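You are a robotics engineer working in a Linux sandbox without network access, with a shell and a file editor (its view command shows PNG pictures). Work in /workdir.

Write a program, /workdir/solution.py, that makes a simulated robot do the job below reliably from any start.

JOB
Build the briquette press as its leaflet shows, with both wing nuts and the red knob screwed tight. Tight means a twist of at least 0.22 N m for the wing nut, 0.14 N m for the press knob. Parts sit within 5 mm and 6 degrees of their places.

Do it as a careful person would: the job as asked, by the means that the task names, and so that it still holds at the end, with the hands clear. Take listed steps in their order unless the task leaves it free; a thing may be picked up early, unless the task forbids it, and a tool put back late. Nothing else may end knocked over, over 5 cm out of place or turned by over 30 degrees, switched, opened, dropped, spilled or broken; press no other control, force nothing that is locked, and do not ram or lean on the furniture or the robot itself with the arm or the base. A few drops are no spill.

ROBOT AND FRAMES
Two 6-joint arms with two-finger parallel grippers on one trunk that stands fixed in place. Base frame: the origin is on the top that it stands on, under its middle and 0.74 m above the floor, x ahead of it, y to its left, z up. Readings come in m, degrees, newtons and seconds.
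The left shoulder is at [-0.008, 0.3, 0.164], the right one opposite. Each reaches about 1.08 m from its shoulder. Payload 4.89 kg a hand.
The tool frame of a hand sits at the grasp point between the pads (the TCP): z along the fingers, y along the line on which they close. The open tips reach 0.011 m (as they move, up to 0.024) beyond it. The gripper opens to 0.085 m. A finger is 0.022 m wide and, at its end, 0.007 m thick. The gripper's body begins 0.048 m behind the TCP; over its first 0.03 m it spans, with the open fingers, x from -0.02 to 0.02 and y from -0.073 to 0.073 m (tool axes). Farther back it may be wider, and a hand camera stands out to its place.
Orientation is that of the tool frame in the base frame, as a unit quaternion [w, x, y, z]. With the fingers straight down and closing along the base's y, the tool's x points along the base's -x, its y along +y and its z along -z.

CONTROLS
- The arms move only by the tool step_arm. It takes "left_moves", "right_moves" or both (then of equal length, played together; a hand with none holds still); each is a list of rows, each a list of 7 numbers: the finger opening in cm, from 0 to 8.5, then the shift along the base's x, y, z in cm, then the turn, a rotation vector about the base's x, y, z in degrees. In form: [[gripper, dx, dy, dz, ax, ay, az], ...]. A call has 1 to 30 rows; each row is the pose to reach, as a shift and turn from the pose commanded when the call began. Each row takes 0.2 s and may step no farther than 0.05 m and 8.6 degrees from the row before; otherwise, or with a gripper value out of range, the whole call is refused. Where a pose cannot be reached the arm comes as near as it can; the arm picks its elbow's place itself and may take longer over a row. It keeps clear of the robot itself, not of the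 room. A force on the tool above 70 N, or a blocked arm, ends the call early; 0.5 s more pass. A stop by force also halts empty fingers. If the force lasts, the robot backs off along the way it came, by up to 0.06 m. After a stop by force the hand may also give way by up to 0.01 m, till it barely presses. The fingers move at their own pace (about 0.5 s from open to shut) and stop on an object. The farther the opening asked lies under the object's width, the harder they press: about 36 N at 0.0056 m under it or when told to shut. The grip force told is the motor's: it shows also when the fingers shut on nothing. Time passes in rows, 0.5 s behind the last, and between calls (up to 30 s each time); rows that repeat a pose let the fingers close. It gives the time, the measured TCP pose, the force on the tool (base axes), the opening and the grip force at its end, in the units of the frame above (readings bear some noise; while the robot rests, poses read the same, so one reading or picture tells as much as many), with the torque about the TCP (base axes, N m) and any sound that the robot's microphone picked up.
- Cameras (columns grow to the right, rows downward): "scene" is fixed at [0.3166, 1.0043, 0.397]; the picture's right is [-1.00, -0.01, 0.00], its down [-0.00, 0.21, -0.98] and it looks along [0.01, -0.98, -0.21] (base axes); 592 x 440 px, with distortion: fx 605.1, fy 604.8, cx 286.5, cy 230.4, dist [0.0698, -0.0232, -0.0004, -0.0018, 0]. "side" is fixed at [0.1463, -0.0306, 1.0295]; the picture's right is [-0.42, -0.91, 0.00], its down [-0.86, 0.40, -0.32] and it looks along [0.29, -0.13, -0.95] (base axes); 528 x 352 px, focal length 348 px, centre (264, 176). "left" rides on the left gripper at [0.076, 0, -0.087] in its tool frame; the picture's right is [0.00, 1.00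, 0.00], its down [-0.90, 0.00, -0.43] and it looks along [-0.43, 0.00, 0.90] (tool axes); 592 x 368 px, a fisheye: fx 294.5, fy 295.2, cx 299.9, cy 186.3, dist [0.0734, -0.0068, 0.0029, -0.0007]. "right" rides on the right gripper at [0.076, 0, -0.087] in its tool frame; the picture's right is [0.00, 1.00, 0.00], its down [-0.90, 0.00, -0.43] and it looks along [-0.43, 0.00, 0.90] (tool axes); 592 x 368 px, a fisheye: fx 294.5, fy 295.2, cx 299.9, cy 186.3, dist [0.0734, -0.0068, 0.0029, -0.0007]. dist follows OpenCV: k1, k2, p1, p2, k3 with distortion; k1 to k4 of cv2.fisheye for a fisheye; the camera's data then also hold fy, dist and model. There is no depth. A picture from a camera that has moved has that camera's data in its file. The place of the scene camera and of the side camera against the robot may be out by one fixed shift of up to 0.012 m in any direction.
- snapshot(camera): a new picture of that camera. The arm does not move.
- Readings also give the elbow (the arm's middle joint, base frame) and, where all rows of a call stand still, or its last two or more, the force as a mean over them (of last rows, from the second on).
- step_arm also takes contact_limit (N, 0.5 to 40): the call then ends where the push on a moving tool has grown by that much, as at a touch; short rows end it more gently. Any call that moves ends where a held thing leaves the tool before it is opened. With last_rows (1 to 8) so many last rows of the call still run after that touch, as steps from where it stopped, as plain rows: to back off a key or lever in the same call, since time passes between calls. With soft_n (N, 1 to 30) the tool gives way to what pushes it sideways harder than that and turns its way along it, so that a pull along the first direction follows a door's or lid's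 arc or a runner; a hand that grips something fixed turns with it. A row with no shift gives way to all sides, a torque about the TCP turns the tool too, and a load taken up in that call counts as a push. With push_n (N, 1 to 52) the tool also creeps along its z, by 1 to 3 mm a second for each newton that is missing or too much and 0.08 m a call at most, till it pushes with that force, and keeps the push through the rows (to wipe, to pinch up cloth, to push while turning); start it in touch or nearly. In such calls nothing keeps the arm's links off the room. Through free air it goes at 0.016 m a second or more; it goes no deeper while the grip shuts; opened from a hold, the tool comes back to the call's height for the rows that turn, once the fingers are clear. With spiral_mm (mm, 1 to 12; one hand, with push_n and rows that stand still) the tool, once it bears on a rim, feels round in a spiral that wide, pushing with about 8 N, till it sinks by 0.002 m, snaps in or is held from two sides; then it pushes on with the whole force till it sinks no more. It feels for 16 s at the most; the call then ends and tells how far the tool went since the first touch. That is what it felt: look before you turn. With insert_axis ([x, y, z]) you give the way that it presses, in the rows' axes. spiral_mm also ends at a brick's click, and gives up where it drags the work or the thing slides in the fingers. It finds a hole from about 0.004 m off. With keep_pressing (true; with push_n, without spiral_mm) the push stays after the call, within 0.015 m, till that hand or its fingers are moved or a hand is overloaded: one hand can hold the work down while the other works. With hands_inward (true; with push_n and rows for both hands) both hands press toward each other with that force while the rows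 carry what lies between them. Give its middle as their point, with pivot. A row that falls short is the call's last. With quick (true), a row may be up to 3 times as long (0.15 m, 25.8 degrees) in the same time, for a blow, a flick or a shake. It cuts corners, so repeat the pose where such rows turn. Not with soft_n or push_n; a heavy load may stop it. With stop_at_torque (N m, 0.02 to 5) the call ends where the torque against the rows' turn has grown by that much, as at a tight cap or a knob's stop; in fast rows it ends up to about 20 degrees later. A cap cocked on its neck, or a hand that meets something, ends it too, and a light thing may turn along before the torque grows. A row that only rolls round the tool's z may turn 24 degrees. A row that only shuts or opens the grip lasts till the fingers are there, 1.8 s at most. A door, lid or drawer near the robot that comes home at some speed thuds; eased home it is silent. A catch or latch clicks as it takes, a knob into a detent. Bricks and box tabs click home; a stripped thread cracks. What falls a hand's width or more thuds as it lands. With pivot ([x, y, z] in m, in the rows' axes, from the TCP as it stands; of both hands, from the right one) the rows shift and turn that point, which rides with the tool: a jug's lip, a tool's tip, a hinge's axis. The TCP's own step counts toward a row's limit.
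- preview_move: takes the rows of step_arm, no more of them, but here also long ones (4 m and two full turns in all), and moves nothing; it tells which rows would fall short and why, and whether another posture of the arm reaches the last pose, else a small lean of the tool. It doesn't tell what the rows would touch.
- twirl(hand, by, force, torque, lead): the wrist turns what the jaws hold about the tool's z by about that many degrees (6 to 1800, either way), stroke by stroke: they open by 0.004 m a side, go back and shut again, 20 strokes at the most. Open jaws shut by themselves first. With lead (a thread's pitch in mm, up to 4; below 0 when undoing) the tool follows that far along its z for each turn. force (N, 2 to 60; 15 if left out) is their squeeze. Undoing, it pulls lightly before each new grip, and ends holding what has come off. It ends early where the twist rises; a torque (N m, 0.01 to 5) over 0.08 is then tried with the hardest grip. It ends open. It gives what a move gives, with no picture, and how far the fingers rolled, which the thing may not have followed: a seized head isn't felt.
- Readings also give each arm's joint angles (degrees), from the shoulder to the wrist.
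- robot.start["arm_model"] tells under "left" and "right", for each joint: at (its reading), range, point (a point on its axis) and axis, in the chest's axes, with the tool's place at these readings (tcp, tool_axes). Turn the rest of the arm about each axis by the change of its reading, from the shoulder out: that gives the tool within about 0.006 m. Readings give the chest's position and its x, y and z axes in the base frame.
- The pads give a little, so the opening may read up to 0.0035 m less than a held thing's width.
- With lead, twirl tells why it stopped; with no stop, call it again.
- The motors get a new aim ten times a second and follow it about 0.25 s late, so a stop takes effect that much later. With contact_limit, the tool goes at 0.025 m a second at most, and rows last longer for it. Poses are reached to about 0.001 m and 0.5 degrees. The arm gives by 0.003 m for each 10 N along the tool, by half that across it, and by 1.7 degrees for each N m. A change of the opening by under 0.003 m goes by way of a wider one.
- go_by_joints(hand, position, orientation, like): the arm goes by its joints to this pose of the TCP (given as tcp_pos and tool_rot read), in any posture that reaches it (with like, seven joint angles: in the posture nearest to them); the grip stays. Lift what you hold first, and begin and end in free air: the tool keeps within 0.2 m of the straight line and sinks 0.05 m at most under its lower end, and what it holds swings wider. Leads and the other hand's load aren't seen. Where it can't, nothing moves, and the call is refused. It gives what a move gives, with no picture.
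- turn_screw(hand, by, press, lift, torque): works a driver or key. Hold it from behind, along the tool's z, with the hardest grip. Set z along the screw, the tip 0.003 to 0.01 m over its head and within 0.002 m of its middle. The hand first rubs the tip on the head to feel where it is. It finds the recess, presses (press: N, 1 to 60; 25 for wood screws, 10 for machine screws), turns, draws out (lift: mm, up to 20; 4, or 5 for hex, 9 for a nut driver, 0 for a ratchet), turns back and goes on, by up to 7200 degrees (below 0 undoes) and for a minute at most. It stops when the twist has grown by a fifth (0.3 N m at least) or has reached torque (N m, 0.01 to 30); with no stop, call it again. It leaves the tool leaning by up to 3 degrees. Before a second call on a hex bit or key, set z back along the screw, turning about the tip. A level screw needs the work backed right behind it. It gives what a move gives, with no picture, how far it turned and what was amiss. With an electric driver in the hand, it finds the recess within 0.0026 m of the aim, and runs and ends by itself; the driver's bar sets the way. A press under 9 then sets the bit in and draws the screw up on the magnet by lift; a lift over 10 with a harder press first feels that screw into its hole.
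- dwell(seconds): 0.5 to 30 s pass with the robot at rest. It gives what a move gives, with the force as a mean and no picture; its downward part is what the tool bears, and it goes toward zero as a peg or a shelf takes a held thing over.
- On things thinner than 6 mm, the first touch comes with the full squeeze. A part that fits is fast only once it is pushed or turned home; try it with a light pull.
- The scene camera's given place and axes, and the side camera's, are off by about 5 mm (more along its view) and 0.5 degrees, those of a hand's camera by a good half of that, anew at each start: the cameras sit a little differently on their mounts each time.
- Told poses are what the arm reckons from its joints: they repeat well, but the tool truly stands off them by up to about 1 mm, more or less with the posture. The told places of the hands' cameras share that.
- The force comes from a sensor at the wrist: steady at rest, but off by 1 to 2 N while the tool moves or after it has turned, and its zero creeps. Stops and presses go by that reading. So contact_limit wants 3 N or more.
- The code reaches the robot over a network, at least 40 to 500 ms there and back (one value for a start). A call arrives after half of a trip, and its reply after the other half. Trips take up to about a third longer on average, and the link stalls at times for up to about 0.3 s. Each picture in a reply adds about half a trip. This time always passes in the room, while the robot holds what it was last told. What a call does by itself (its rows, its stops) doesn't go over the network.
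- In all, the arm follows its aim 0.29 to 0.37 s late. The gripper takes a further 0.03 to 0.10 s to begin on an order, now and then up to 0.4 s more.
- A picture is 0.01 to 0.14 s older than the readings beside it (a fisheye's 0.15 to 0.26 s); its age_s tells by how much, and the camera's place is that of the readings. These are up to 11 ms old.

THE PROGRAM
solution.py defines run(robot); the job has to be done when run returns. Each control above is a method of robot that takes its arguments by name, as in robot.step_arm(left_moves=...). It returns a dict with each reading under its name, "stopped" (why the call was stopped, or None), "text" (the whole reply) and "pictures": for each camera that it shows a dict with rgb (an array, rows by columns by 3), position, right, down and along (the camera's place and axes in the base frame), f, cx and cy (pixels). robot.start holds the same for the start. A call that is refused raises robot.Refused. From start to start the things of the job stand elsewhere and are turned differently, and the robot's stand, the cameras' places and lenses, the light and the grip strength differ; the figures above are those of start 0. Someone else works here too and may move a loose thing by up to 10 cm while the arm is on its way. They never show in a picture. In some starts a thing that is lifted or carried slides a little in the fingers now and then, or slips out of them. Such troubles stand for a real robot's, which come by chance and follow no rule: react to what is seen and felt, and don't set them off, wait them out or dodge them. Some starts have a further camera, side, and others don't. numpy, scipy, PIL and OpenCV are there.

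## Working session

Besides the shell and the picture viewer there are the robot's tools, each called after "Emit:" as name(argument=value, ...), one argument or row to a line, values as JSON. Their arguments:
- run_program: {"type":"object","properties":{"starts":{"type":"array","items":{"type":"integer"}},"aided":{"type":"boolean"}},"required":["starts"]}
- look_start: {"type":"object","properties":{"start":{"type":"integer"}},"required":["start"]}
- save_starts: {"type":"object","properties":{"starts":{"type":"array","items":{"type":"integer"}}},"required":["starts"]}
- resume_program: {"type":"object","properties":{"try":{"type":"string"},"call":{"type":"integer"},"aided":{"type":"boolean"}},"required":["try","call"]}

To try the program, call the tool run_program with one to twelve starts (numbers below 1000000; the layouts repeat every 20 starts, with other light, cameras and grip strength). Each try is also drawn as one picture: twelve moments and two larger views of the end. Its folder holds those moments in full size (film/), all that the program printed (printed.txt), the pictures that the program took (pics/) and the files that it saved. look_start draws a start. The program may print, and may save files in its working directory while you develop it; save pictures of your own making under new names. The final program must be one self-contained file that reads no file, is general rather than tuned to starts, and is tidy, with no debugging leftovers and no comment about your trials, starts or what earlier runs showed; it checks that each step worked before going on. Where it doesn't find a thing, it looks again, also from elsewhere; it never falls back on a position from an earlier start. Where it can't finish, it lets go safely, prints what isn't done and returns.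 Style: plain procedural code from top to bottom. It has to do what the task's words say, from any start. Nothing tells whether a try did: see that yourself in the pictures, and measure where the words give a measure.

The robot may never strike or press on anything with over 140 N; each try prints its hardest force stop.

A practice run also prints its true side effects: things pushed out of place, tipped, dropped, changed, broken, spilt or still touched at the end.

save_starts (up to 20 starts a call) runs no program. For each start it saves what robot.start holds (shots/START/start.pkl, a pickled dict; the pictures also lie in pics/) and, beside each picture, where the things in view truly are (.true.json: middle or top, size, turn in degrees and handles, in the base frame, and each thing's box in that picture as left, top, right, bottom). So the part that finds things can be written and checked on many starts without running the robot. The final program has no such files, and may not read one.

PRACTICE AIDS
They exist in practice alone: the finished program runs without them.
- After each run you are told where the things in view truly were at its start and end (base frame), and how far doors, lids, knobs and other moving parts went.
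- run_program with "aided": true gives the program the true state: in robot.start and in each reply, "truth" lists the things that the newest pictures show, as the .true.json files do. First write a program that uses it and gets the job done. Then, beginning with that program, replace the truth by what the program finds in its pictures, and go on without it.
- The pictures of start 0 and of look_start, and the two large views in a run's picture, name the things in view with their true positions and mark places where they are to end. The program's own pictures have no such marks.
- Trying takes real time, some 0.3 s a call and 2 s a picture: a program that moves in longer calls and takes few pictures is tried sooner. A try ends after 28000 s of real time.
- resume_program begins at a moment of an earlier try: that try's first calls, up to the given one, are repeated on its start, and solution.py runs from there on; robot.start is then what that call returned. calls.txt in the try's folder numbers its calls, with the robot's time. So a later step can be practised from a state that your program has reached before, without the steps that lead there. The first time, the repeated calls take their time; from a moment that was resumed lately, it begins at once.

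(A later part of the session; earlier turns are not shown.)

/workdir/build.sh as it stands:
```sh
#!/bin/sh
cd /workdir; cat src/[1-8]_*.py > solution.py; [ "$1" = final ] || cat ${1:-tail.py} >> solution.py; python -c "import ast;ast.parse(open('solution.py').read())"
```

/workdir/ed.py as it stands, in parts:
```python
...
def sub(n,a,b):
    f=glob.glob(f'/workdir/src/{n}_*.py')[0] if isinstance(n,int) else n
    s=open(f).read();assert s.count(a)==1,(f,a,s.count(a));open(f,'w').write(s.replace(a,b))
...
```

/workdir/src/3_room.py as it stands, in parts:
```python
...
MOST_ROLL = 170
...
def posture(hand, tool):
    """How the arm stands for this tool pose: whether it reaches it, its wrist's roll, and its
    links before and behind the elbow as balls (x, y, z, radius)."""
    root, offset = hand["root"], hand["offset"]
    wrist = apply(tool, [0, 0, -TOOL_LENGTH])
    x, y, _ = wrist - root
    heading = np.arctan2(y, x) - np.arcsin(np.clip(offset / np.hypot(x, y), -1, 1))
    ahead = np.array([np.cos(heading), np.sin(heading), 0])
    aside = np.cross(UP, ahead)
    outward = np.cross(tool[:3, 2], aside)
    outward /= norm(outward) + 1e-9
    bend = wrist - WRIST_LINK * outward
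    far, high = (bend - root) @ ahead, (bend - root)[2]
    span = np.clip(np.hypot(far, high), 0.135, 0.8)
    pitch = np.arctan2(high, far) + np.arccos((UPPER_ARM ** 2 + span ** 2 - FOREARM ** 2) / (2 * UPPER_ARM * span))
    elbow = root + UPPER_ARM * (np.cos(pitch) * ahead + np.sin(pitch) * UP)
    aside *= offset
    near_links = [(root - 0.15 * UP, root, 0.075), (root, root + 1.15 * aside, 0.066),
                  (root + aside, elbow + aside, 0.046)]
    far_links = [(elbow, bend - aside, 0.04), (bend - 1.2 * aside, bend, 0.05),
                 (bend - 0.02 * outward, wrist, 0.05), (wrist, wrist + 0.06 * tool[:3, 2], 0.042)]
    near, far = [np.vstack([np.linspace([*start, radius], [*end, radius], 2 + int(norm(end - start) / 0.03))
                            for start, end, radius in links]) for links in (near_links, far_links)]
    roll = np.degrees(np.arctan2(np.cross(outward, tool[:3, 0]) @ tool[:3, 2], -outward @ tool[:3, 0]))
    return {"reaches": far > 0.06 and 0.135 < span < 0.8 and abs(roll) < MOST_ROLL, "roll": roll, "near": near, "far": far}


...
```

```bash
cd /workdir && sed -n 55,110p src/2_seeing.py; cat src/5_*.py
```

```text
    angle = np.arctan2(off_axis, local[..., 2])
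    bent = angle * np.polyval([*view["dist"][3::-1], 1], angle * angle)
    return view["centre"] + view["focal"] * local[..., :2] * (bent / off_axis)[..., None]


def in_frame(view, pixels):
    height, width = view["tones"].shape[:2]
    return (pixels[..., 0] > 3) & (pixels[..., 0] < width - 4) & (pixels[..., 1] > 3) & (pixels[..., 1] < height - 4)


def sample(image, pixels, method=cv2.INTER_LINEAR):
    return cv2.remap(image, pixels.astype(np.float32), None, method, borderMode=cv2.BORDER_REPLICATE)


def colour_mask(view, colour):
    if colour not in view["masks"]:
        low, high = np.array(COLOURS[colour]).T
        view["masks"][colour] = ((view["tones"] > low) & (view["tones"] < high)).all(axis=2).astype(np.float32)
    return view["masks"][colour]


def in_sight(view, points, things):
    """Which points lie in the picture with neither the fingers nor one of the things before them."""
    eye = view["camera"][:3, 3]
    seen = in_frame(view, project(view, points))
    rays = (points - eye) / norm(points - eye, axis=1, keepdims=True)
    for thing in [view["hand"]] + things:
        offset = middle_of(thing) - eye
        close = np.flatnonzero(seen & (offset @ offset - (rays @ offset) ** 2 < thing["shape"]["reach"] ** 2))
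        if len(close):
            to_thing = inv(thing["pose"])
            local, local_eye = apply(to_thing, points[close]), apply(to_thing, eye)
            for solid in thing["shape"]["solids"][:FINGER_SOLIDS]:
                seen[close] &= ~blocks_sight(solid, local, local_eye)
    return seen


# ---------------------------------------------------------------- fitting outlines

def outline(thing, view, others):
    """The visible edge points of a thing, their tangents, and which of them bound a dark hole."""
    eye = apply(inv(thing["pose"]), view["camera"][:3, 3])
    edges = []
    for solid in thing["shape"]["solids"]:
        edges += [(*edge, False) for edge in solid["edges"]]
        bottom, top = solid["span"]
        if "radius" in solid and top - bottom > 0.006:
            bearing = np.arctan2(eye[1], eye[0] - solid["x"])
            spread = np.arccos(min(1, solid["radius"] / np.hypot(eye[1], eye[0] - solid["x"])))
            for angle in (bearing - spread, bearing + spread) if spread else ():
                x, y = solid["x"] + solid["radius"] * np.cos(angle), solid["radius"] * np.sin(angle)
                edges.append((*segment([x, y, bottom], [x, y, top], 0.004), False))
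    for x, radius, z, dark in thing["shape"]["holes"]:
        edges.append((*circle([x * MM, 0, z * MM], radius * MM, 0.003), dark))
    points = apply(thing["pose"], np.vstack([edge[0] for edge in edges]))
    tangents = np.vstack([edge[1] for edge in edges]) @ thing["pose"][:3, :3].T


# ---------------------------------------------------------------- moving

WIDE_OPEN = 0.085
CRUISING_HEIGHT = 0.245
# How far each arm swings aside while the other works.
PARKING_SWING = {"left": 40, "right": -160}


class Mishap(Exception):
    """A step did not work out; the text tells what was seen or felt."""


class Impasse(Mishap):
    """A step could not even be begun."""


def note(hand, reply):
    side = hand["side"]
    w, x, y, z = reply[f"{side}_tool_rot"]
    hand["tool"] = shift(*reply[f"{side}_tcp_pos"])
    hand["tool"][:3, :3] = Rotation.from_quat([x, y, z, w]).as_matrix()
    hand["width"] = np.clip(reply[f"{side}_width"], 0, WIDE_OPEN)
    hand["twist"] = reply[f"{side}_wrist_torque"][2]


def new_hands(robot):
    """The left and the right hand, each knowing the trunk and the other arm's parking place."""
    hands = []
    for side in ("left", "right"):
        model = robot.start["arm_model"][side]
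        joints = np.add(model["point"], robot.start["chest position"])
        hands.append({"robot": robot, "side": side, "root": joints[0], "offset": (joints[5] - joints[0]) @ model["axis"][1],
                      "opening": WIDE_OPEN, "mount": np.eye(4), "load": None, "parked": False, "no good": []})
    for hand, other in (hands, hands[::-1]):
        arm = posture(other, parking_way(other)[-1])
        hand.update(other=other, body=np.vstack([TRUNK, arm["near"], arm["far"]]))
        note(hand, robot.start)
    return hands


def parking_way(hand):
    """Poses from high before the arm's root round to its parking place."""
    ahead = shift(*hand["root"] + [0.48, 0, 0.26]) @ DOWN
    swing = PARKING_SWING[hand["side"]]
    return [turn_about(hand["root"], angle * UP) @ ahead for angle in np.linspace(0, swing, 1 + abs(swing) // 20)]


def rows_for(hand, poses):
    return [[100 * hand["opening"], *100 * (pose[:3, 3] - hand["tool"][:3, 3]), *turn_between(hand["tool"], pose)]
            for pose in poses]


def play(hand, rows, **options):
    """Runs rows of step_arm and tells why they were stopped, if they were."""
    try:
        reply = hand["robot"].step_arm(**{f"{hand['side']}_moves": np.array(rows).tolist()}, **options)
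    except hand["robot"].Refused as refusal:
        raise Mishap(f"a move was refused ({refusal})") from None
    note(hand, reply)
    if hand["load"] and hand["opening"] == 0 and hand["width"] < hand["load"]["width"] - 0.005:
        raise Mishap("it left the fingers")
    return reply["stopped"]


def poses_through(hand, corners, stride, swing=8.0):
    starts = [hand["tool"], *corners]
    return [pose for start, end in zip(starts, corners) for pose in glide(hand, start, end, stride, swing)]


def in_reach(hand, tool):
    """Whether the arm can follow the way to this tool pose, coming down from above."""
    poses = poses_through(hand, [raised_to(hand["tool"], 0.2), raised_to(tool, 0.2), tool], 0.2, 30)
    reply = hand["robot"].preview_move(**{f"{hand['side']}_moves": np.array(rows_for(hand, poses)).tolist()})
    return "every row is in reach" in reply


def move(hand, *corners, stride=0.04):
    """Goes through the corners by straight lines and comes to rest at the last."""
    poses = poses_through(hand, corners, stride) + [corners[-1]]
    while poses:
        turned = [norm(turn_between(hand["tool"], pose)) for pose in poses[:30]]
        count = next((index for index, angle in enumerate(turned) if index and angle > 170), 30)
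        stopped = play(hand, rows_for(hand, poses[:count]))
        if stopped:
            raise Mishap(stopped)
        poses = poses[count:]
    if not np.allclose(hand["tool"][:3, 3], corners[-1][:3, 3], atol=0.008):
        hand["no good"].append(corners[-1])
        raise Mishap("the arm fell short")


def travel(hand, goal, things):
    """Goes to a tool pose: low and slowly with a load, and else high over everything."""
    if hand["load"]:
        move(hand, *route(hand, goal, things), stride=0.03)
    else:
        move(hand, raised_to(hand["tool"], CRUISING_HEIGHT), raised_to(goal, CRUISING_HEIGHT), goal, stride=0.045)


def park(hand, things):
    if not hand["parked"]:
        travel(hand, parking_way(hand)[0], things)
        move(hand, *parking_way(hand)[1:], stride=0.045)
        hand["parked"] = True


def call_in(hand, things):
    """Makes this hand the one that works."""
    park(hand["other"], things)
    if hand["parked"]:
        move(hand, *parking_way(hand)[::-1], stride=0.045)
        hand["parked"] = False


def feel_down(hand, *corners, force=7):
    """Lowers the tool gently through the corners and tells how far above the last it came to a halt."""
    poses = poses_through(hand, corners, 0.0049)
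    while poses and not play(hand, rows_for(hand, poses[:30]), contact_limit=force):
        poses = poses[30:]
    return hand["tool"][2, 3] - corners[-1][2, 3]


def set_fingers(hand, opening):
    hand["opening"] = min(opening, WIDE_OPEN)
    play(hand, rows_for(hand, [hand["tool"]]))


def look(hand):
    picture = hand["robot"].snapshot(camera=hand["side"])["pictures"][hand["side"]]
    return make_view(picture, hand["mount"], hand_at(hand["tool"], hand["width"]))


# ---------------------------------------------------------------- looking round

# Where the hand looks over the bench from: x, y, z, yaw and tilt.
OUTLOOKS = [(0.38, -0.3, 0.25, -70, 10), (0.38, -0.34, 0.25, 0, 20), (0.46, -0.36, 0.25, 10, 0),
            (0.38, -0.34, 0.25, 85, 10), (0.38, -0.13, 0.26, 125, 10), (0.36, 0.04, 0.25, 75, 10),
            (0.3, 0.06, 0.25, 10, 15), (0.46, 0.09, 0.25, -10, 0), (0.38, 0.05, 0.25, -70, 10),
            (0.42, -0.13, 0.27, 0, 0)]


def look_from(hand, outlooks, things):
    hand["opening"] = WIDE_OPEN
    views = []
    for x, y, z, yaw, tilt in outlooks:
        travel(hand, shift(x, y, z) @ turn(z=yaw) @ turn(y=tilt) @ DOWN, things)
        views.append(look(hand))
    return views


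def outlooks_over(hand, point):
    """Three outlooks on the bench round a point."""
    root = hand["root"][:2]
    offset = np.clip(point[:2], (0.2, -0.45), (0.46, 0.2)) - root
    x, y = root + offset * max(1, 0.33 / norm(offset))
    return [(x, y, 0.25, yaw, 10) for yaw in (-60, 5, 70)]


def assembly(things):
    """The base and what has been fitted to it."""
    return of_kind(things, "base") + [thing for thing in things if thing["seat"]]


def open_seats(things):
    return without(SEATS, *[thing["seat"] for thing in things])


def place_of(seat, things):
    return assembly(things)[0]["pose"] @ seat["pose"]


def loose(things, kind):
    return [thing for thing in of_kind(things, kind) if not thing["seat"]]


def missing(things):
    """How many parts of each kind are not known to be anywhere."""
    counts = {kind: count - len(of_kind(things, kind)) for kind, count in COUNTS.items()}
    return {kind: count for kind, count in counts.items() if count}


def find_standing(views, things):
    """Adds the parts that are missing from the things and stand on the bench or their holders."""
    for kind, count in missing(things).items():
        if kind == "pin":
            racks = of_kind(things, "rack")
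            things[:] = without(things, *racks)
            things += find("rack", 1, views, things, [resting("rack")]) or racks
            for rack, slot in product(of_kind(things, "rack"), SLOTS):
                pin = new_thing("pin", rack["pose"] @ shift(slot * MM, 0, 0.005))
                if "pin" in missing(things) and not overlaps(pin, of_kind(things, "pin")):
                    things += [pin] if pin_down(pin, views, things) else []
        else:
            heights = (0.012, 0) if kind == "plate" else (0,)
            things += find(kind, count, views, things, [resting(kind, height) for height in heights])


def survey(hands):
    """Finds the things on the bench, and how each hand's camera sits on its mount."""
    left, right = hands
    left_views, views = look_from(left, OUTLOOKS[:4:-1], []), []
    call_in(right, [])
    for higher in (0, 0.04):
        views += look_from(right, np.add(OUTLOOKS, [0, 0, higher, 300 * higher, 0]), [])
        landmarks = [[new_thing(kind, pose)] for kind, height in (("base", 0), ("plate", 0.012))
                     for pose in islice(candidates(kind, views, resting(kind, height), []), 1)]
        for view in views:
            view.update(camera=view["told"], levels={})
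        fit(landmarks, views, [], reaches=(9, 7, 5, 3, 2, 1.5), camera_play=CAMERA_PLAY)
        things = [thing for thing, in landmarks if likeness(thing, views, []) > LIKELY] + find_shelf(views)
        things += [new_thing("rest", shift(z=-0.012) @ plate["pose"]) for plate in of_kind(things, "plate")]
        find_standing(views, things)
        if of_kind(things, "base") and of_kind(things, "shelf") and not missing(things):
            break
    for kind in ("base", "shelf"):
        if not of_kind(things, kind):
            raise Impasse(f"the {kind} is not in sight")
    marks = [thing for thing in things if thing["shape"]["colour"]]
    fit([[mark] for mark in marks], views, things, reaches=(3, 2, 1.5), camera_play=CAMERA_PLAY)
    fit([[dict(mark) for mark in marks]], left_views, [], reaches=(9, 7, 5, 3, 2, 1.5), camera_play=CAMERA_PLAY)
    for hand, view in zip(hands, (left_views[0], views[0])):
        hand["mount"] = inv(view["told"]) @ view["camera"]
    return things + [find_clutter(views, things)]


def follow_base(views, things):
    """Brings the assembly to where the views show it; tells whether it is there or else hidden."""
    group = assembly(things)
    base, before = group[0], group[0]["pose"]
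    in_view = [thing for thing in [base] + of_kind(group, "plate") if times_seen(thing, views, things) > 0.2]
    if not in_view:
        return True
    fit([group], views, things, reaches=(5, 3, 2))
    if any(likeness(thing, views, things) > LIKELY for thing in in_view):
        return True
    mark = in_view[-1]
    for pose in islice(candidates(mark["kind"], views, shift(z=mark["pose"][2, 3]), things), 2):
        if pose[:3, 0] @ mark["pose"][:3, 0] < 0:
            pose = pose @ turn(z=180)
        move_all(group, pose @ inv(mark["pose"]))
        move_all(group, best_slide(mark, views, things))
        fit([group], views, things)
        if likeness(mark, views, things) > LIKELY:
            return True
    move_all(group, before @ inv(base["pose"]))
    return False


def follow_swaying(views, things):
    """Corrects the fitted parts that have play in their seats."""
    for thing in assembly(things):
        if thing["kind"] in ("pin", "plunger", "bar"):
            fit([[thing]], views, things, STANDING if thing["kind"] == "bar" else SWAYING, reaches=(6, 4, 3, 2))


def find_in_seat(seat, views, things, heights=(0,)):
    """The part that shows at one of these heights over a seat, as a list."""
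    rated = []
    for height in heights:
        part = new_thing(seat["kind"], shift(z=height) @ place_of(seat, things))
        if seat["kind"] == "nut":
            spins = slides(part, 0, 22)
            move_all([part], spins[edge_shares(part, views, things, spins).argmax()])
        fit([[part]], views, things, SWAYING if seat["kind"] in ("pin", "plunger") else STANDING, (6, 4, 3, 2))
        if norm((part["pose"] - place_of(seat, things))[:2, 3]) < 0.005:
            rated.append((likeness(part, views, things), part))
    return [part for rating, part in sorted(rated, key=lambda entry: -entry[0])[:1] if rating > LIKELY]


def forget_moved(views, things):
    """Forgets the loose parts that ought to show in the views and do not."""
    for kind in COUNTS:
        for part in loose(things, kind):
            close = [view for view in views if norm(middle_of(part) - view["camera"][:3, 3]) < 0.42]
            if times_seen(part, close, things) > 0.8 and likeness(part, close, things) < UNLIKELY:
                things[:] = without(things, part)


def take_stock(views, things):
    """Corrects the loose parts that the views show, forgets those that are gone and seeks them anew."""
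    follow_base(views, things)
    follow_swaying(views, things)
    for kind in COUNTS:
        for part in loose(things, kind):
            if times_seen(part, views, things) > 0.8 and not pin_down(part, views, things):
                things[:] = without(things, part)
    known = list(things)
    find_standing(views, things)
    for seat in of_kind(open_seats(things), open_seats(things)[0]["kind"]):
        if seat["kind"] in missing(things):
            heights = np.linspace(0, THREAD_LENGTH, 4 if seat["kind"] in TWISTS else 1)
            things += [part for part in find_in_seat(seat, views, things, heights)
                       if not overlaps(part, loose(things, seat["kind"]))]
    surfaces = [0, 0.024] + [top_of(plate)[2] for plate in of_kind(things, "plate")]
    for kind, count in missing(things).items():
        stances = [resting(kind, height, *way) for height in surfaces for way in FALLEN[kind] + [(0, 0)]]
        things += find(kind, count, views, things, stances)
    for part in without(things, *known):
        find_lean(part, views, things)


def search(hand, things, point):
    """Looks round a point and then, while any part is missing, over the whole bench."""
    call_in(hand, things)
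    views = []
    for outlooks in (outlooks_over(hand, point), OUTLOOKS):
        views += look_from(hand, outlooks, things)
        take_stock(views, things)
        if not missing(things):
            return
```

```bash
cd /workdir && cat src/6_*.py src/7_*.py tail.py; cat t_plan.py ed.py
```

```text
# ---------------------------------------------------------------- handling parts

# In the jaws a part can slide along the pads and swing between them: play in the tool's axes.
IN_JAWS = np.array([0.001, 0.0003, 0.001, 0, 0.5, 0])
# How far above its seat the hand stops lowering a part: a disc is let go before the pin meets the palm.
STOP_SHORT = {"disc": 0.009, "nut": THREAD_LENGTH, "knob": THREAD_LENGTH}


def hover_over(tool, part):
    """The pose above a grasp from which the part is looked at."""
    fingertips = skin_of(hand_at(tool, 0.04))[:, 2].min()
    return shift(z=max(skin_of(part)[:, 2].max() + 0.03, 0.09) - fingertips) @ tool


def take_hold(hand, plan, things):
    """Looks at the part once more and grips it; tells whether the plan still held good."""
    part, opening = plan["part"], plan["width"] + FINGER_SLACK
    hand["opening"] = opening
    travel(hand, hover_over(plan["tool"], part), things)
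    view, count = look(hand), len(things)
    if not pin_down(part, [view], things):
        things[:] = without(things, part)
    forget_moved([view], things)
    if len(things) < count:
        raise Mishap("a part is not where it was seen before")
    tool = part["pose"] @ plan["variant"] @ plan["grasp"]
    if room_above(hand, tool, opening, without(things, part)) < 0:
        return False
    move(hand, raised_to(tool, hand["tool"][2, 3] - 0.01))
    if feel_down(hand, tool, force=5) > 0.003:
        hand["no good"].append(tool)
        raise Mishap("the fingers met something on the way down")
    sunk = (inv(tool) @ hand["tool"])[:3, 3]
    set_fingers(hand, 0)
    things[:] = without(things, part)
    if abs(hand["width"] - plan["width"]) > 0.004:
        raise Mishap("the fingers did not close on it")
    hand["load"] = {"part": part, "grasp": plan["grasp"] @ shift(sunk[0], 0, sunk[2]),
                    "width": hand["width"], "taken from": part["pose"] @ plan["variant"]}
    return True


def lift_clear(hand, things):
    """Draws the held part out from under the shelf or out of its rack."""
    part, tool = hand["load"]["part"], hand["tool"]
    skin = apply(inv(of_kind(things, "shelf")[0]["pose"]), skin_of(part))
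    if skin[:, 0].max() > -0.008 and skin[:, 2].max() < 0.048:
        move(hand, shift(z=0.006) @ tool, shift(-0.008 - skin[:, 0].max(), 0, 0.006) @ tool, stride=0.008)
    if part["kind"] == "pin":
        move(hand, shift(z=0.045) @ hand["tool"], stride=0.015)


def check_load(hand, view, things):
    """Sees how the held part sits in the fingers. It is likelier to have slid down than aside."""
    load = hand["load"]
    part = load["part"]
    part["pose"] = hand["tool"] @ inv(load["grasp"])
    fit([[part]], [view], things, IN_JAWS, axes=hand["tool"])
    motions, skin = slides(part, 0.012, 5, hand["tool"] @ turn(x=90)), skin_of(part)[::7]
    moved = np.array([apply(motion, skin) - skin for motion in motions])
    moved[..., 2] = np.maximum(moved[..., 2], moved[..., 2] / 4)
    doubts = 10 * norm(moved, axis=2).mean(axis=1)
    best = (edge_shares(part, [view], things, motions) - doubts).argmax()
    slid = {**part, "pose": motions[best] @ part["pose"]}
    fit([[slid]], [view], things, IN_JAWS, axes=hand["tool"])
    if edge_share(slid, [view], things) - doubts[best] > edge_share(part, [view], things) + 0.05:
        part["pose"] = slid["pose"]
    load["grasp"] = inv(part["pose"]) @ hand["tool"]


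def let_go(hand):
    """Opens the fingers and lifts them clear of the part, which it gives."""
    load, hand["load"] = hand["load"], None
    load["part"]["pose"] = hand["tool"] @ inv(load["grasp"])
    set_fingers(hand, max(hand["opening"], hand["width"] + FINGER_SLACK))
    move(hand, hover_over(hand["tool"], load["part"]), stride=0.02)
    return load["part"]


def set_down(hand, goal, things):
    """Puts the held part down in a pose."""
    load = hand["load"]
    travel(hand, shift(z=0.045 if load["part"]["kind"] == "pin" else 0.02) @ goal @ load["grasp"], things)
    check_load(hand, look(hand), things)
    move(hand, raised_to(goal @ load["grasp"], hand["tool"][2, 3] - 0.005), stride=0.01)
    if feel_down(hand, shift(z=-0.003) @ goal @ load["grasp"], force=4) > 0.012:
        raise Mishap("it met something on the way down")
    things.append({**let_go(hand), "pose": goal})


def line_up(hand, seat, spin, things):
    """Carries the held part over its seat; gives the pose in which it will meet the assembly."""
    load = hand["load"]
    for aside in (0.075, 0) if seat["kind"] in ("plate", "bar") else (0,):
        above = raised_to(place_of(seat, things) @ turn(z=spin), seat["entry"] + 0.016)
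        travel(hand, above @ shift(y=-aside * np.sign(above[0, 1])) @ load["grasp"], things)
        view = look(hand)
        check_load(hand, view, things)
        if not follow_base([view], things + [load["part"]]):
            raise Mishap("the base is not where it was seen before")
        follow_swaying([view], things + [load["part"]])
    entry = raised_to(place_of(seat, things) @ turn(z=spin), seat["entry"])
    tips = [top_of(peg)[:2] for peg in of_kind(assembly(things), seat["onto"])
            if norm(top_of(peg) - entry[:3, 3]) < load["part"]["shape"]["skin"][:, 0].max()]
    if tips:
        entry[:2, 3] = np.mean(tips, axis=0)
    return entry


def lower_onto(hand, seat, spin, things):
    """Lowers the held part onto its seat; where it sticks, lifts it and feels for the way in."""
    load = hand["load"]
    near_enough = min(0.009, (seat["entry"] - seat["pose"][2, 3]) / 3 + MM)
    for attempt in range(4):
        entry = line_up(hand, seat, spin, things)
        home = shift(z=STOP_SHORT.get(seat["kind"], 0)) @ place_of(seat, things) @ turn(z=spin)
        if seat["kind"] == "knob":
            home[:2, 3] = entry[:2, 3]
        entry, home = entry @ load["grasp"], home @ load["grasp"]
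        if norm((entry - hand["tool"])[:2, 3]) > 0.012:
            continue
        move(hand, shift(z=0.007) @ entry, stride=0.01)
        deepest = shift(z=0 if seat["kind"] == "disc" else -0.004) @ home
        on_pegs = [shift(z=-0.003) @ entry, raised_to(deepest, entry[2, 3] - 0.004)] if seat["onto"] else []
        feel_down(hand, *on_pegs, deepest)
        if hand["tool"][2, 3] - home[2, 3] > near_enough and attempt and seat["kind"] not in TWISTS:
            play(hand, rows_for(hand, [hand["tool"]] * 2), push_n=8, spiral_mm=4, insert_axis=[0, 0, -1])
            feel_down(hand, shift(z=deepest[2, 3] - hand["tool"][2, 3]) @ hand["tool"])
        if start_thread(hand) if seat["kind"] in TWISTS else hand["tool"][2, 3] - home[2, 3] < near_enough:
            return
        move(hand, raised_to(hand["tool"], entry[2, 3] + 0.016), stride=0.01)
    raise Mishap("it does not go down onto its seat")


def check_seat(hand, seat, things):
    """Makes sure that the part shows in its seat, from where the hand is or else from above."""
    for outlooks in (None, outlooks_over(hand, hand["tool"][:3, 3])):
        views = look_from(hand, outlooks, things) if outlooks else [look(hand)]
        follow_base(views, things + [new_thing(seat["kind"], place_of(seat, things))])
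        for part in find_in_seat(seat, views, things):
            things.append({**part, "seat": seat})
            follow_swaying(views, things)
            return
    raise Mishap("it does not show in its seat")


# ---------------------------------------------------------------- screwing

CLEAR_OF_WINGS = 0.053


def roll_rows(hand, angle, sink=0.0, stride=22.5):
    """Rows that turn the hand about the vertical while it sinks."""
    count = int(np.ceil(abs(angle) / stride))
    return [[100 * hand["opening"], 0, 0, -100 * sink * share, 0, 0, angle * share]
            for share in np.arange(1, count + 1) / count]


def start_thread(hand):
    """Turns the held part back on its stud and then on; tells whether it then withstands a light pull."""
    play(hand, roll_rows(hand, max(1, 130 - roll_at(hand, hand["tool"]))), push_n=4)
    play(hand, roll_rows(hand, -240), push_n=5)
    caught_at = hand["tool"]
    caught = play(hand, rows_for(hand, [shift(z=step * MM) @ caught_at for step in range(1, 6)]), contact_limit=4)
    if caught:
        move(hand, caught_at)
    return bool(caught)


def regrip(hand, back):
    """Lets go, turns back by this angle and grips again."""
    hand["opening"] = CLEAR_OF_WINGS
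    play(hand, rows_for(hand, [hand["tool"]]) + roll_rows(hand, back))
    set_fingers(hand, 0)


def steady_twist(hand):
    """The twist on the wrist as the mean of a few readings."""
    readings = [hand["twist"]]
    for _ in range(3):
        note(hand, hand["robot"].dwell(seconds=0.5))
        readings.append(hand["twist"])
    return np.mean(readings)


def tighten(hand, twist):
    """Turns on in small steps; tells whether the twist rose as far as asked."""
    regrip(hand, 180 if roll_at(hand, hand["tool"]) < -30 else 0)
    target = steady_twist(hand) + twist
    for _ in range(30):
        play(hand, 2 * roll_rows(hand, -np.clip(12 * (target - hand["twist"]), 1, 4)))
        if hand["twist"] >= target and steady_twist(hand) >= target - 0.02:
            return True
    return False


def screw_down(hand, kind):
    """Runs the held part down its stud by half turns and tightens it."""
    first_height = hand["tool"][2, 3]
    for stroke in range(1, 24):
        if roll_at(hand, hand["tool"]) < -15:
            regrip(hand, 180)
        sink = hand["tool"][2, 3] - first_height + min(stroke * PITCH / 2, THREAD_LENGTH - PITCH)
        rows = roll_rows(hand, -110 - roll_at(hand, hand["tool"]), sink, stride=18)
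        if play(hand, rows, stop_at_torque=0.12) and tighten(hand, TWISTS[kind]):
            return
    raise Mishap("it turns without getting tight")


# ---------------------------------------------------------------- the job

TRIES_PER_PART, IMPASSES_PER_PART = 12, 3


def parts_for(seat, things):
    parts = loose(things, seat["kind"])
    if not parts:
        raise Impasse("none is in sight")
    return parts


def plan_for(hands, seat, parts, things):
    return plan_fitting(hands, parts, shift(z=STOP_SHORT.get(seat["kind"], 0)) @ place_of(seat, things), things)


def within_reach(planner, things):
    """The first of a planner's plans that the robot says it can follow, with its hand called in."""
    for _ in range(12):
        plan = planner()
        if not plan:
            break
        hand = plan["hand"]
        call_in(hand, things)
        failed = [tool for tool in (plan["tool"], plan["goal"] @ plan["grasp"]) if not in_reach(hand, tool)]
        if not failed:
            return plan
        hand["no good"] += failed
    return None


def lay_out(hands, parts, things):
    """Puts one of these parts down where there is room to grip it properly."""
    plan = within_reach(lambda: plan_shifting(hands, parts, things), things)
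    if not plan:
        raise Impasse("there is no room to grip it")
    if take_hold(plan["hand"], plan, things):
        lift_clear(plan["hand"], things)
        set_down(plan["hand"], plan["goal"], things)


def make_ready(hands, seat, things):
    """One try at laying the part for a seat where it can be gripped when its turn comes; tells whether it lies so."""
    parts = parts_for(seat, things)
    to_come = [new_thing(other["kind"], place_of(other, things))
               for other in open_seats(things) if other["entry"] < seat["entry"]]
    plan = plan_for(hands, seat, parts, things + to_come)
    if plan and tilt_of(plan["tool"] @ DOWN) < 5:
        return True
    lay_out(hands, parts, things)
    return False


def fit_part(hands, seat, things):
    """One try at fitting a part to its seat; tells whether it is in."""
    kind, parts = seat["kind"], parts_for(seat, things)
    there = [part for part in parts
             if norm((part["pose"] - place_of(seat, things))[:3, 3]) < 0.01 and tilt_of(part["pose"]) < 8]
    if there and kind not in TWISTS:
        there[0]["seat"] = seat
        return True
    plan = within_reach(lambda: plan_for(hands, seat, there or parts, things), things)
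    if not plan:
        lay_out(hands, parts, things)
        return False
    hand = plan["hand"]
    if not take_hold(hand, plan, things):
        return False
    if not there:
        lift_clear(hand, things)
        lower_onto(hand, seat, yaw_of(inv(place_of(seat, things)) @ plan["goal"]), things)
    if kind in TWISTS:
        screw_down(hand, kind)
    let_go(hand)
    check_seat(hand, seat, things)
    return True


def free_hand(hand, things):
    """Puts back what the hand still holds, opens it and lifts it clear."""
    if hand["load"] and abs(hand["width"] - hand["load"]["width"]) < 0.005:
        try:
            set_down(hand, hand["load"]["taken from"], things)
        except Mishap as mishap:
            print(f"Trouble putting it back: {mishap}.")
    hand["load"] = None
    if hand["opening"] == 0:
        set_fingers(hand, hand["width"] + FINGER_SLACK)
    move(hand, raised_to(hand["tool"], CRUISING_HEIGHT), stride=0.02)


def at_work(hands):
    return min(hands, key=lambda hand: hand["parked"])


def keep_trying(step, hands, seat, things):
    """Tries a step till it is done, looking round after each mishap; tells whether it got done."""
    impasses = 0
    for _ in range(TRIES_PER_PART):
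        try:
            if step(hands, seat, things):
                return True
        except Mishap as mishap:
            print(f"Trouble with a {seat['kind']}: {mishap}.")
            trouble_at = at_work(hands)["tool"][:3, 3]
            free_hand(at_work(hands), things)
            impasses += isinstance(mishap, Impasse)
            if impasses == IMPASSES_PER_PART:
                break
            search(hands[1], things, trouble_at)
    return False


def next_seat(things):
    """An open seat of the step that is due: the farthest from its parts, so that none is carried over another."""
    seats = of_kind(open_seats(things), open_seats(things)[0]["kind"])
    parts = loose(things, seats[0]["kind"])
    return max(seats, key=lambda seat: sum(norm((place_of(seat, things) - part["pose"])[:2, 3]) for part in parts))


def build_press(hands, things):
    while open_seats(things):
        seat = next_seat(things)
        if seat["kind"] == "plate":
            # The press will soon stand in the way of the bar, and the bench now has room for it.
            keep_trying(make_ready, hands, of_kind(SEATS, "bar")[0], things)
        if not keep_trying(fit_part, hands, seat, things):
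            return


def run(robot):
    hands, things = new_hands(robot), []
    try:
        things += survey(hands)
        build_press(hands, things)
        travel(at_work(hands), parking_way(at_work(hands))[0], things)
    except Mishap as mishap:
        print(f"Stopped: {mishap}.")
    if open_seats(things):
        print("Not fitted:", ", ".join(seat["kind"] for seat in open_seats(things)))
    else:
        print("The press is built, with both wing nuts and the knob tight.")


import pickle as _pk, time as _tm, traceback as _tb
np.set_printoptions(suppress=True, precision=1, linewidth=200)
_D = {"things": [], "pending": [], "n": 0, "log": [], "t": 0, "truth": [], "hand": None, "calls": []}
_NAME={'base':'press base','pin':'core pin','disc':'ejector disc','pipe':'press pipe','plate':'guide plate','nut':'wing nut','plunger':'hollow plunger','bar':'press bar'}
def _p(*a): _D.setdefault("f", open("log.txt", "w") if "f" not in _D else None); print("[%d %.0f]" % (_D["n"], _D["t"]), *a, file=_D["f"], flush=True)
def _flush():
    h = _D["hand"]
    for n, v, rgb, meta in _D["pending"]:
        T = list(_D["things"]) + ([h["load"]["part"]] if h["load"] else [])
        _D["log"].append(dict(meta, n=n, things=[(t["kind"], t["pose"], next((i + 1 for i, s in enumerate(SEATS) if s is t["seat"]), 0)) for t in T if t["kind"] != "clutter"], load=bool(h["load"])))
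    _D["pending"] = []
class _Robot:
    def __init__(s, r): s.r = r; s.start = r.start; s.Refused = r.Refused
    def __getattr__(s, k):
        def f(**kw):
            _flush()
            try: r = getattr(s.r, k)(**kw)
            except s.Refused as e: _D["n"] += 1; _p("REFUSED", k, e); raise
            _D["n"] += 1; _D["t"] = r.get("clock", _D["t"]); _D["truth"] = r.get("truth", _D["truth"]); _D["last"] = r
            _D["calls"].append((_D["n"], k, kw, {a: b for a, b in r.items() if a not in ("pictures", "text")}))
            odd = {a[-5:]: str(b).split(";")[0] for a, b in r.items() if ("reach" in a and "every" not in a) or "short" in a or a == "heard"}
            if odd or (r["stopped"] and "as much as was asked" not in r["stopped"]): _p("   !", k, (r["stopped"] or "").split(";")[0][:110], odd)
            return r
        return f
def _wrap(name, after=None, before=None):
    g = globals()[name]
    def f(*a, **k):
        b = before(*a, **k) if before else None
        r = g(*a, **k)
        if after: after(r, b, *a, **k)
        return r
    globals()[name] = f
def _d(A): return np.r_[A[:3, 3] * 1000, turn_between(np.eye(4), A)]
def _tr(t):
    c = [x for x in _D["truth"] if x["name"] == _NAME.get(t["kind"])]
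    if not c: return ""
    x = min(c, key=lambda x: norm(np.array(x["centre"]) - middle_of(t)))
    return "truth-est %s tilt %s" % ((np.array(x["centre"]) - middle_of(t)) * 1000, x.get("tilt"))
def _look(v, b, hand):
    pic = _D["last"]["pictures"][hand["side"]]
    _D["hand"] = hand; _D["pending"].append((_D["n"], v, None, dict(pic={k: x for k, x in pic.items() if k != "rgb"}, tool=hand["tool"], width=hand["width"], mount=hand["mount"], truth=_D["truth"], grasp=hand["load"] and hand["load"]["grasp"])))
_wrap("look", _look)
_wrap("build_press", None, lambda hand, T: _D.__setitem__("things", T))
def _sv(T, b, hand): _p("survey", len(T), _d(hand[0]["mount"]), _d(hand[1]["mount"]), [t["kind"] for t in T] if len(T) != 22 else "")
_wrap("survey", _sv)
_wrap("take_hold", lambda r, b, hand, plan, T: _p("picked", r, "w %.1f" % (hand["width"] * 1000)), lambda hand, plan, T: _p("PICK", hand["side"][0], plan["part"]["kind"], plan["part"]["pose"][:3, 3] * 1000, "tilt %.0f lean %.0f cost %.1f w %.0f" % (tilt_of(plan["part"]["pose"]), tilt_of(plan["tool"] @ DOWN), plan["cost"], plan["width"] * 1000)))
_wrap("pin_down", lambda r, b, t, V, T: len(V) == 1 and _p("  seen %.2f" % likeness(t, V, T), _d(inv(b) @ t["pose"]), _tr(t)), lambda t, V, T: t["pose"])
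_wrap("check_load", lambda r, b, hand, v, T: _p("  in hand %.2f" % likeness(hand["load"]["part"], [v], T), _d(shift(*-inv(b)[:3, 3]) @ inv(hand["load"]["grasp"]) @ b @ shift(*inv(b)[:3, 3])), _tr(hand["load"]["part"])), lambda hand, v, T: hand["load"]["grasp"])
_wrap("follow_base", lambda r, b, V, T: _p("  base", r, "%.2f" % likeness(assembly(T)[0], V, T), _d(inv(b) @ assembly(T)[0]["pose"])[[0, 1, 5]]), lambda V, T: assembly(T)[0]["pose"])
_wrap("feel_down", lambda r, b, hand, *a, **k: _p("  down %.1f" % (r * 1000), "stop" if _D["last"]["stopped"] else "", _D["last"][hand["side"] + "_force"]))
_wrap("find_in_seat", lambda r, b, seat, V, T: _p("  seated", len(V), *([("%.2f" % likeness(r[0], V, T)), _d(inv(place_of(seat, T)) @ r[0]["pose"]), _tr(r[0])] if r else ["NO %.2f" % _D["lk"]])))
_wrap("forget_moved", lambda r, b, V, T: len(b) > len(T) and _p("  MOVED", [(t["kind"], middle_of(t) * 1000) for t in without(b, *T)]), lambda V, T: list(T))
_print = print
def print(*a, **k):
    _print(*a, **k)
    if "file" not in k: _p("SAY", *a)
_wrap("likeness", lambda r, *a: _D.__setitem__("lk", r))
_wrap("tighten", lambda r, b, hand, *a: _p("  tighten", r, [c[3][hand["side"] + "_wrist_torque"][2] for c in _D["calls"][b:]], "z %.1f" % (hand["tool"][2, 3] * 1000)), lambda *a: len(_D["calls"]))
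_wrap("take_stock", lambda r, b, V, T: _p("  stock", len(V), "cpu %.0f" % (_tm.process_time() - b), {k: len(of_kind(T, k)) for k, c in COUNTS.items() if len(of_kind(T, k)) != c}, [(t["kind"], middle_of(t) * 1000, round(tilt_of(t["pose"]))) for t in T if tilt_of(t["pose"]) > 5]), lambda *a: _tm.process_time())
_wrap("start_thread", lambda r, b, hand: _p("  thread", r, "%.1f" % ((hand["tool"][2, 3] - b) * 1000)), lambda hand: hand["tool"][2, 3])
_run = run
def run(robot):
    try: _run(_Robot(robot))
    except Exception: print(_tb.format_exc()[-900:])
    finally:
        _flush(); _pk.dump((_D["log"], _D["calls"]), open("log.pkl", "wb")); print("t", _D["t"], "calls", _D["n"], "cpu %.0f" % _tm.process_time())
from dev import *
import dev
class R: start=pickle.load(open('shots/0/start.pkl','rb'))
def world(s):
    import os
    if os.path.exists(f'v/full{s}.pkl'): W=pickle.load(open(f'v/full{s}.pkl','rb'));return [dict(t,seat=None,shape=SHAPES.get(t['kind'],t['shape'])) for t in W]
    V=load(f'008_start{s}');W=[new_thing(k,p) for k,p in pickle.load(open(f'v/world{s}.pkl','rb'))][:2]
    for h in('left','right'): fit([[w] for w in W],[v for v in V if v['name']==h],[],reaches=(9,7,5,3,2,1.5),camera_play=CAMERA_PLAY)
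    W+=find_shelf(V)+[new_thing('rest',shift(z=-.012)@W[1]['pose'])];find_standing(V,W);W.append(find_clutter(V,W))
    pickle.dump(W,open(f'v/full{s}.pkl','wb'));return W
def use(p): h=p['hand'];h['parked']=False;h['other']['parked']=True;h['other']['tool']=parking_way(h['other'])[-1];h['tool']=shift(z=.1)@p['goal']@p['grasp']
def desc(p): return p['hand']['side'][0].upper()+'%.0f/%.0f'%(tilt_of(p['tool']@DOWN),tilt_of(p['goal']@p['grasp']@DOWN))+' c%.1f'%p['cost']

def ready(hand,seat,W,o):
    kind=seat['kind']
    for k in range(3):
        p=plan_for(hand,seat,loose(W,kind),W)
        if p:return p
        p=plan_shifting(hand,loose(W,kind),W)
        if not p:return
        o.append(f'[shift {kind} {desc(p)} w{p["width"]*1000:.0f} {(p["part"]["pose"][:2,3]*1000).round()}->{(p["goal"][:2,3]*1000).round()}]');p['part']['pose']=p['goal'];use(p)
if __name__=='__main__':
  for s in map(int,sys.argv[1:]):
    W=world(s);hand=new_hands(R);hand[0]['parked']=True;o=[];t0=time.process_time()
    for seat in SEATS:
        kind=seat['kind']
        if kind=='plate':ready(hand,SEATS[-2],W,o)
        p=ready(hand,seat,W,o)
        if not p: o.append(kind+' FAIL');part=loose(W,kind)[0];part['pose']=place_of(seat,W);part['seat']=seat;continue
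        if not desc(p).startswith('R0/0') or p['cost']>6: o.append(f'{kind[:3]} {desc(p).replace("0/0 ","")}')
        p['part']['pose']=p['goal']@shift(z=-STOP_SHORT.get(kind,0));p['part']['seat']=seat;use(p)
    print(s,len(W),'cpu %.0f'%(time.process_time()-t0),'|'.join(o),flush=True)
import glob
def sub(n,a,b):
    f=glob.glob(f'/workdir/src/{n}_*.py')[0] if isinstance(n,int) else n
    s=open(f).read();assert s.count(a)==1,(f,a,s.count(a));open(f,'w').write(s.replace(a,b))
def redef(n,name,new):
    import re
    f=glob.glob(f'/workdir/src/{n}_*.py')[0];s=open(f).read()
    m=re.search(r'^def %s\(.*?(?=\n\n\n|\n\Z)'%name,s,re.S|re.M);assert m,name
    open(f,'w').write(s[:m.start()]+new.strip('\n')+s[m.end():] if new.strip() else s[:m.start()-3]+s[m.end():])
```

```bash
cd /workdir && python - <<'E'
from ed import *
sub(3,'''    far, high = (bend - root) @ ahead, (bend - root)[2]
    span = np.clip(np.hypot(far, high), 0.135, 0.8)
    pitch = np.arctan2(high, far) +''','''    out, high = (bend - root) @ ahead, (bend - root)[2]
    span = np.clip(np.hypot(out, high), 0.135, 0.8)
    pitch = np.arctan2(high, out) +''')
sub(3,'''    return {"reaches": far > 0.06 and 0.135 < span < 0.8 and abs(roll) < MOST_ROLL, "roll": roll, "near": near, "far": far}''',
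'''    reaches = out > 0.06 and 0.135 < span < 0.8 and abs(roll) < MOST_ROLL
    return {"reaches": reaches, "roll": roll, "near": near, "far": far}''')
E
./build.sh; cat dev.py | head -60; (timeout 550 python t_plan.py 1 2 3 4 6 9 > v/p1.txt 2>&1 &  timeout 550 python t_plan.py 11 12 14 16 17 19 > v/p2.txt 2>&1; wait); cat v/p1.txt v/p2.txt
```

```text
import glob,pickle,time,sys
for f in sorted(glob.glob('/workdir/src/[1-8]_*.py')): exec(compile(open(f).read(),f,'exec'))
np.set_printoptions(suppress=True,precision=2,linewidth=200)
from layouts import truth
NAME={'base':'press base','pin':'core pin','disc':'ejector disc','pipe':'press pipe','plate':'guide plate','nut':'wing nut','plunger':'hollow plunger','bar':'press bar'}
def toolpose(r,h):
    q=r[h+'_tool_rot'];T=shift(*r[h+'_tcp_pos']);T[:3,:3]=Rotation.from_quat([*q[1:],q[0]]).as_matrix();return T
def load(run):
    V=[]
    for t,h,r in pickle.load(open(f'runs/{run}/shots.pkl','rb')):
        v=make_view(r['pictures'][h],np.eye(4),hand_at(toolpose(r['state'],h),r['state'][h+'_width']));v['rgb']=r['pictures'][h]['rgb'];v['name']=h;V.append(v)
    return V
def draw(v,things,scale=2,hand=False):
    im=cv2.resize(v['rgb'][:,:,::-1],None,fx=scale,fy=scale,interpolation=cv2.INTER_CUBIC);im=(255*(im/255.)**.75).astype(np.uint8)
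    for t in things:
        P=outline(t,v,without(things,t))[0]
        for x,y in (project(v,P)+.5)*scale-.5: cv2.circle(im,(int(round(x)),int(round(y))),1 if scale>2 else 0,(255,255,0),-1)
    if hand:
        for s in v['hand']['shape']['solids'][:7]:
            for e in s['edges']:
                for x,y in (project(v,apply(v['hand']['pose'],e[0]))+.5)*scale-.5: cv2.circle(im,(int(round(x)),int(round(y))),1,(0,255,0),-1)
    return im[::-1,::-1].copy()
def sheet(L,n,f='v/a.png'):
    L=list(L)
    while len(L)%n:L.append(L[0]*0)
    cv2.imwrite(f,np.vstack([np.hstack(L[j:j+n]) for j in range(0,len(L),n)]))
from PIL import Image
def logged(run):
    L,C=pickle.load(open(f'runs/{run}/log.pkl','rb'))
    F=sorted(glob.glob(f'runs/{run}/pics/*.png'),key=lambda f:int(f.split('/')[-1].split('_')[0]))[-len(L):]
    for e,f in zip(L,F):e['file']=f
    return {e['n']:e for e in L},C
def logview(run,e):
    rgb=np.array(Image.open(e['file']).convert('RGB'))
    v=make_view(dict(e['pic'],rgb=rgb),e['mount'],hand_at(e['tool'],e['width']));v['rgb']=rgb
    T=[dict(new_thing(k,p),seat=SEATS[s-1] if s and k!="base" else None) for k,p,s in e['things']]
    return v,T
1 22 cpu 37 dis Rc8.0|dis Rc7.7|dis Rc8.1|[shift bar R0/0 c14.7 w8 [ 521. -132.]->[360. 140.]]|[shift nut R40/40 c8.2 w18 [ 156. -315.]->[ 168. -316.]]|[shift nut L10/10 c4.9 w18 [ 168. -316.]->[ 168. -292.]]|nut Lc4.6|[shift nut L20/20 c4.8 w18 [ 337. -440.]->[ 264. -388.]]|nut Lc7.4|plu Lc3.6|plu Lc4.2|plu Rc7.6|bar Rc6.7
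2 22 cpu 23 dis Rc7.9|dis Rc7.8|dis Rc7.7|[shift bar R0/0 c10.2 w8 [ 511. -177.]->[336. 140.]]|nut Lc6.8|nut Lc11.2|plu Lc3.4|plu Lc4.0|plu Rc8.4|bar Rc7.0
3 22 cpu 24 dis Rc8.0|dis Rc8.4|dis Rc8.4|[shift bar R0/0 c11.3 w8 [ 515. -170.]->[336.  92.]]|nut Lc6.2|nut Lc7.2|plu Lc4.1|plu Rc6.2|bar Rc6.9
4 22 cpu 25 pin Rc6.2|dis Rc8.4|dis Rc8.2|dis Rc8.6|[shift bar R0/0 c9.0 w8 [505. -67.]->[360. 116.]]|nut Lc9.7|plu Lc4.2|plu Rc6.8|bar Rc6.7
6 22 cpu 31 dis Rc8.2|dis Rc7.5|dis Rc8.2|[shift bar R0/0 c15.4 w8 [ 523. -159.]->[360. 116.]]|nut Lc6.7|nut Lc5.9|plu Lc3.5|plu Lc4.2|plu Rc7.9|bar Rc7.0
9 22 cpu 31 dis Rc8.2|dis Rc7.8|dis Rc8.9|[shift bar R0/0 c10.3 w8 [ 498. -147.]->[312. 116.]]|nut Lc8.5|plu Lc3.7|plu Lc4.1|plu Lc5.1|bar Lc6.6
11 22 cpu 26 dis Rc7.8|dis Rc7.6|dis Rc7.5|nut Lc6.2|nut Lc10.4|plu Lc3.7|plu Rc6.9|bar R50/50 c18.2
12 22 cpu 22 dis Rc7.9|dis Rc7.4|dis Rc7.7|[shift bar R0/0 c11.3 w8 [ 513. -225.]->[360. 140.]]|nut Lc6.7|nut Lc6.8|plu Lc3.7|plu Rc7.0|plu Rc6.2|bar Rc7.0
14 22 cpu 38 dis Rc8.1|dis Rc7.9|dis Rc7.6|[shift bar R0/0 c10.3 w8 [ 514. -130.]->[336. 140.]]|nut Lc6.4|[shift nut L20/20 c4.2 w18 [ 186. -354.]->[ 192. -340.]]|[shift nut L20/20 c3.8 w18 [ 192. -340.]->[ 192. -340.]]|[shift nut L20/20 c3.8 w18 [ 192. -340.]->[ 192. -340.]]|nut FAIL|plu Lc3.3|plu Lc4.3|plu Rc7.9|bar Rc7.1
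16 22 cpu 33 dis Rc8.2|dis Rc7.7|dis Rc7.9|nut Lc6.8|nut Lc9.0|plu Lc3.6|plu Lc4.3|plu Rc8.4|bar FAIL
17 22 cpu 35 pin Rc7.9|dis Rc8.3|dis Rc7.5|dis Rc7.6|[shift bar R0/0 c9.8 w8 [ 505. -138.]->[360. 116.]]|nut Lc9.1|nut Lc10.4|plu Lc4.4|plu Rc6.6|plu Rc6.4|bar Rc6.3
19 22 cpu 28 dis Rc8.0|dis Rc7.6|dis Rc8.4|[shift bar R0/0 c9.6 w8 [ 497. -106.]->[360. 140.]]|nut Lc6.9|nut Lc13.6|plu Lc3.5|plu Lc3.9|plu Rc7.6|bar Rc6.6
```

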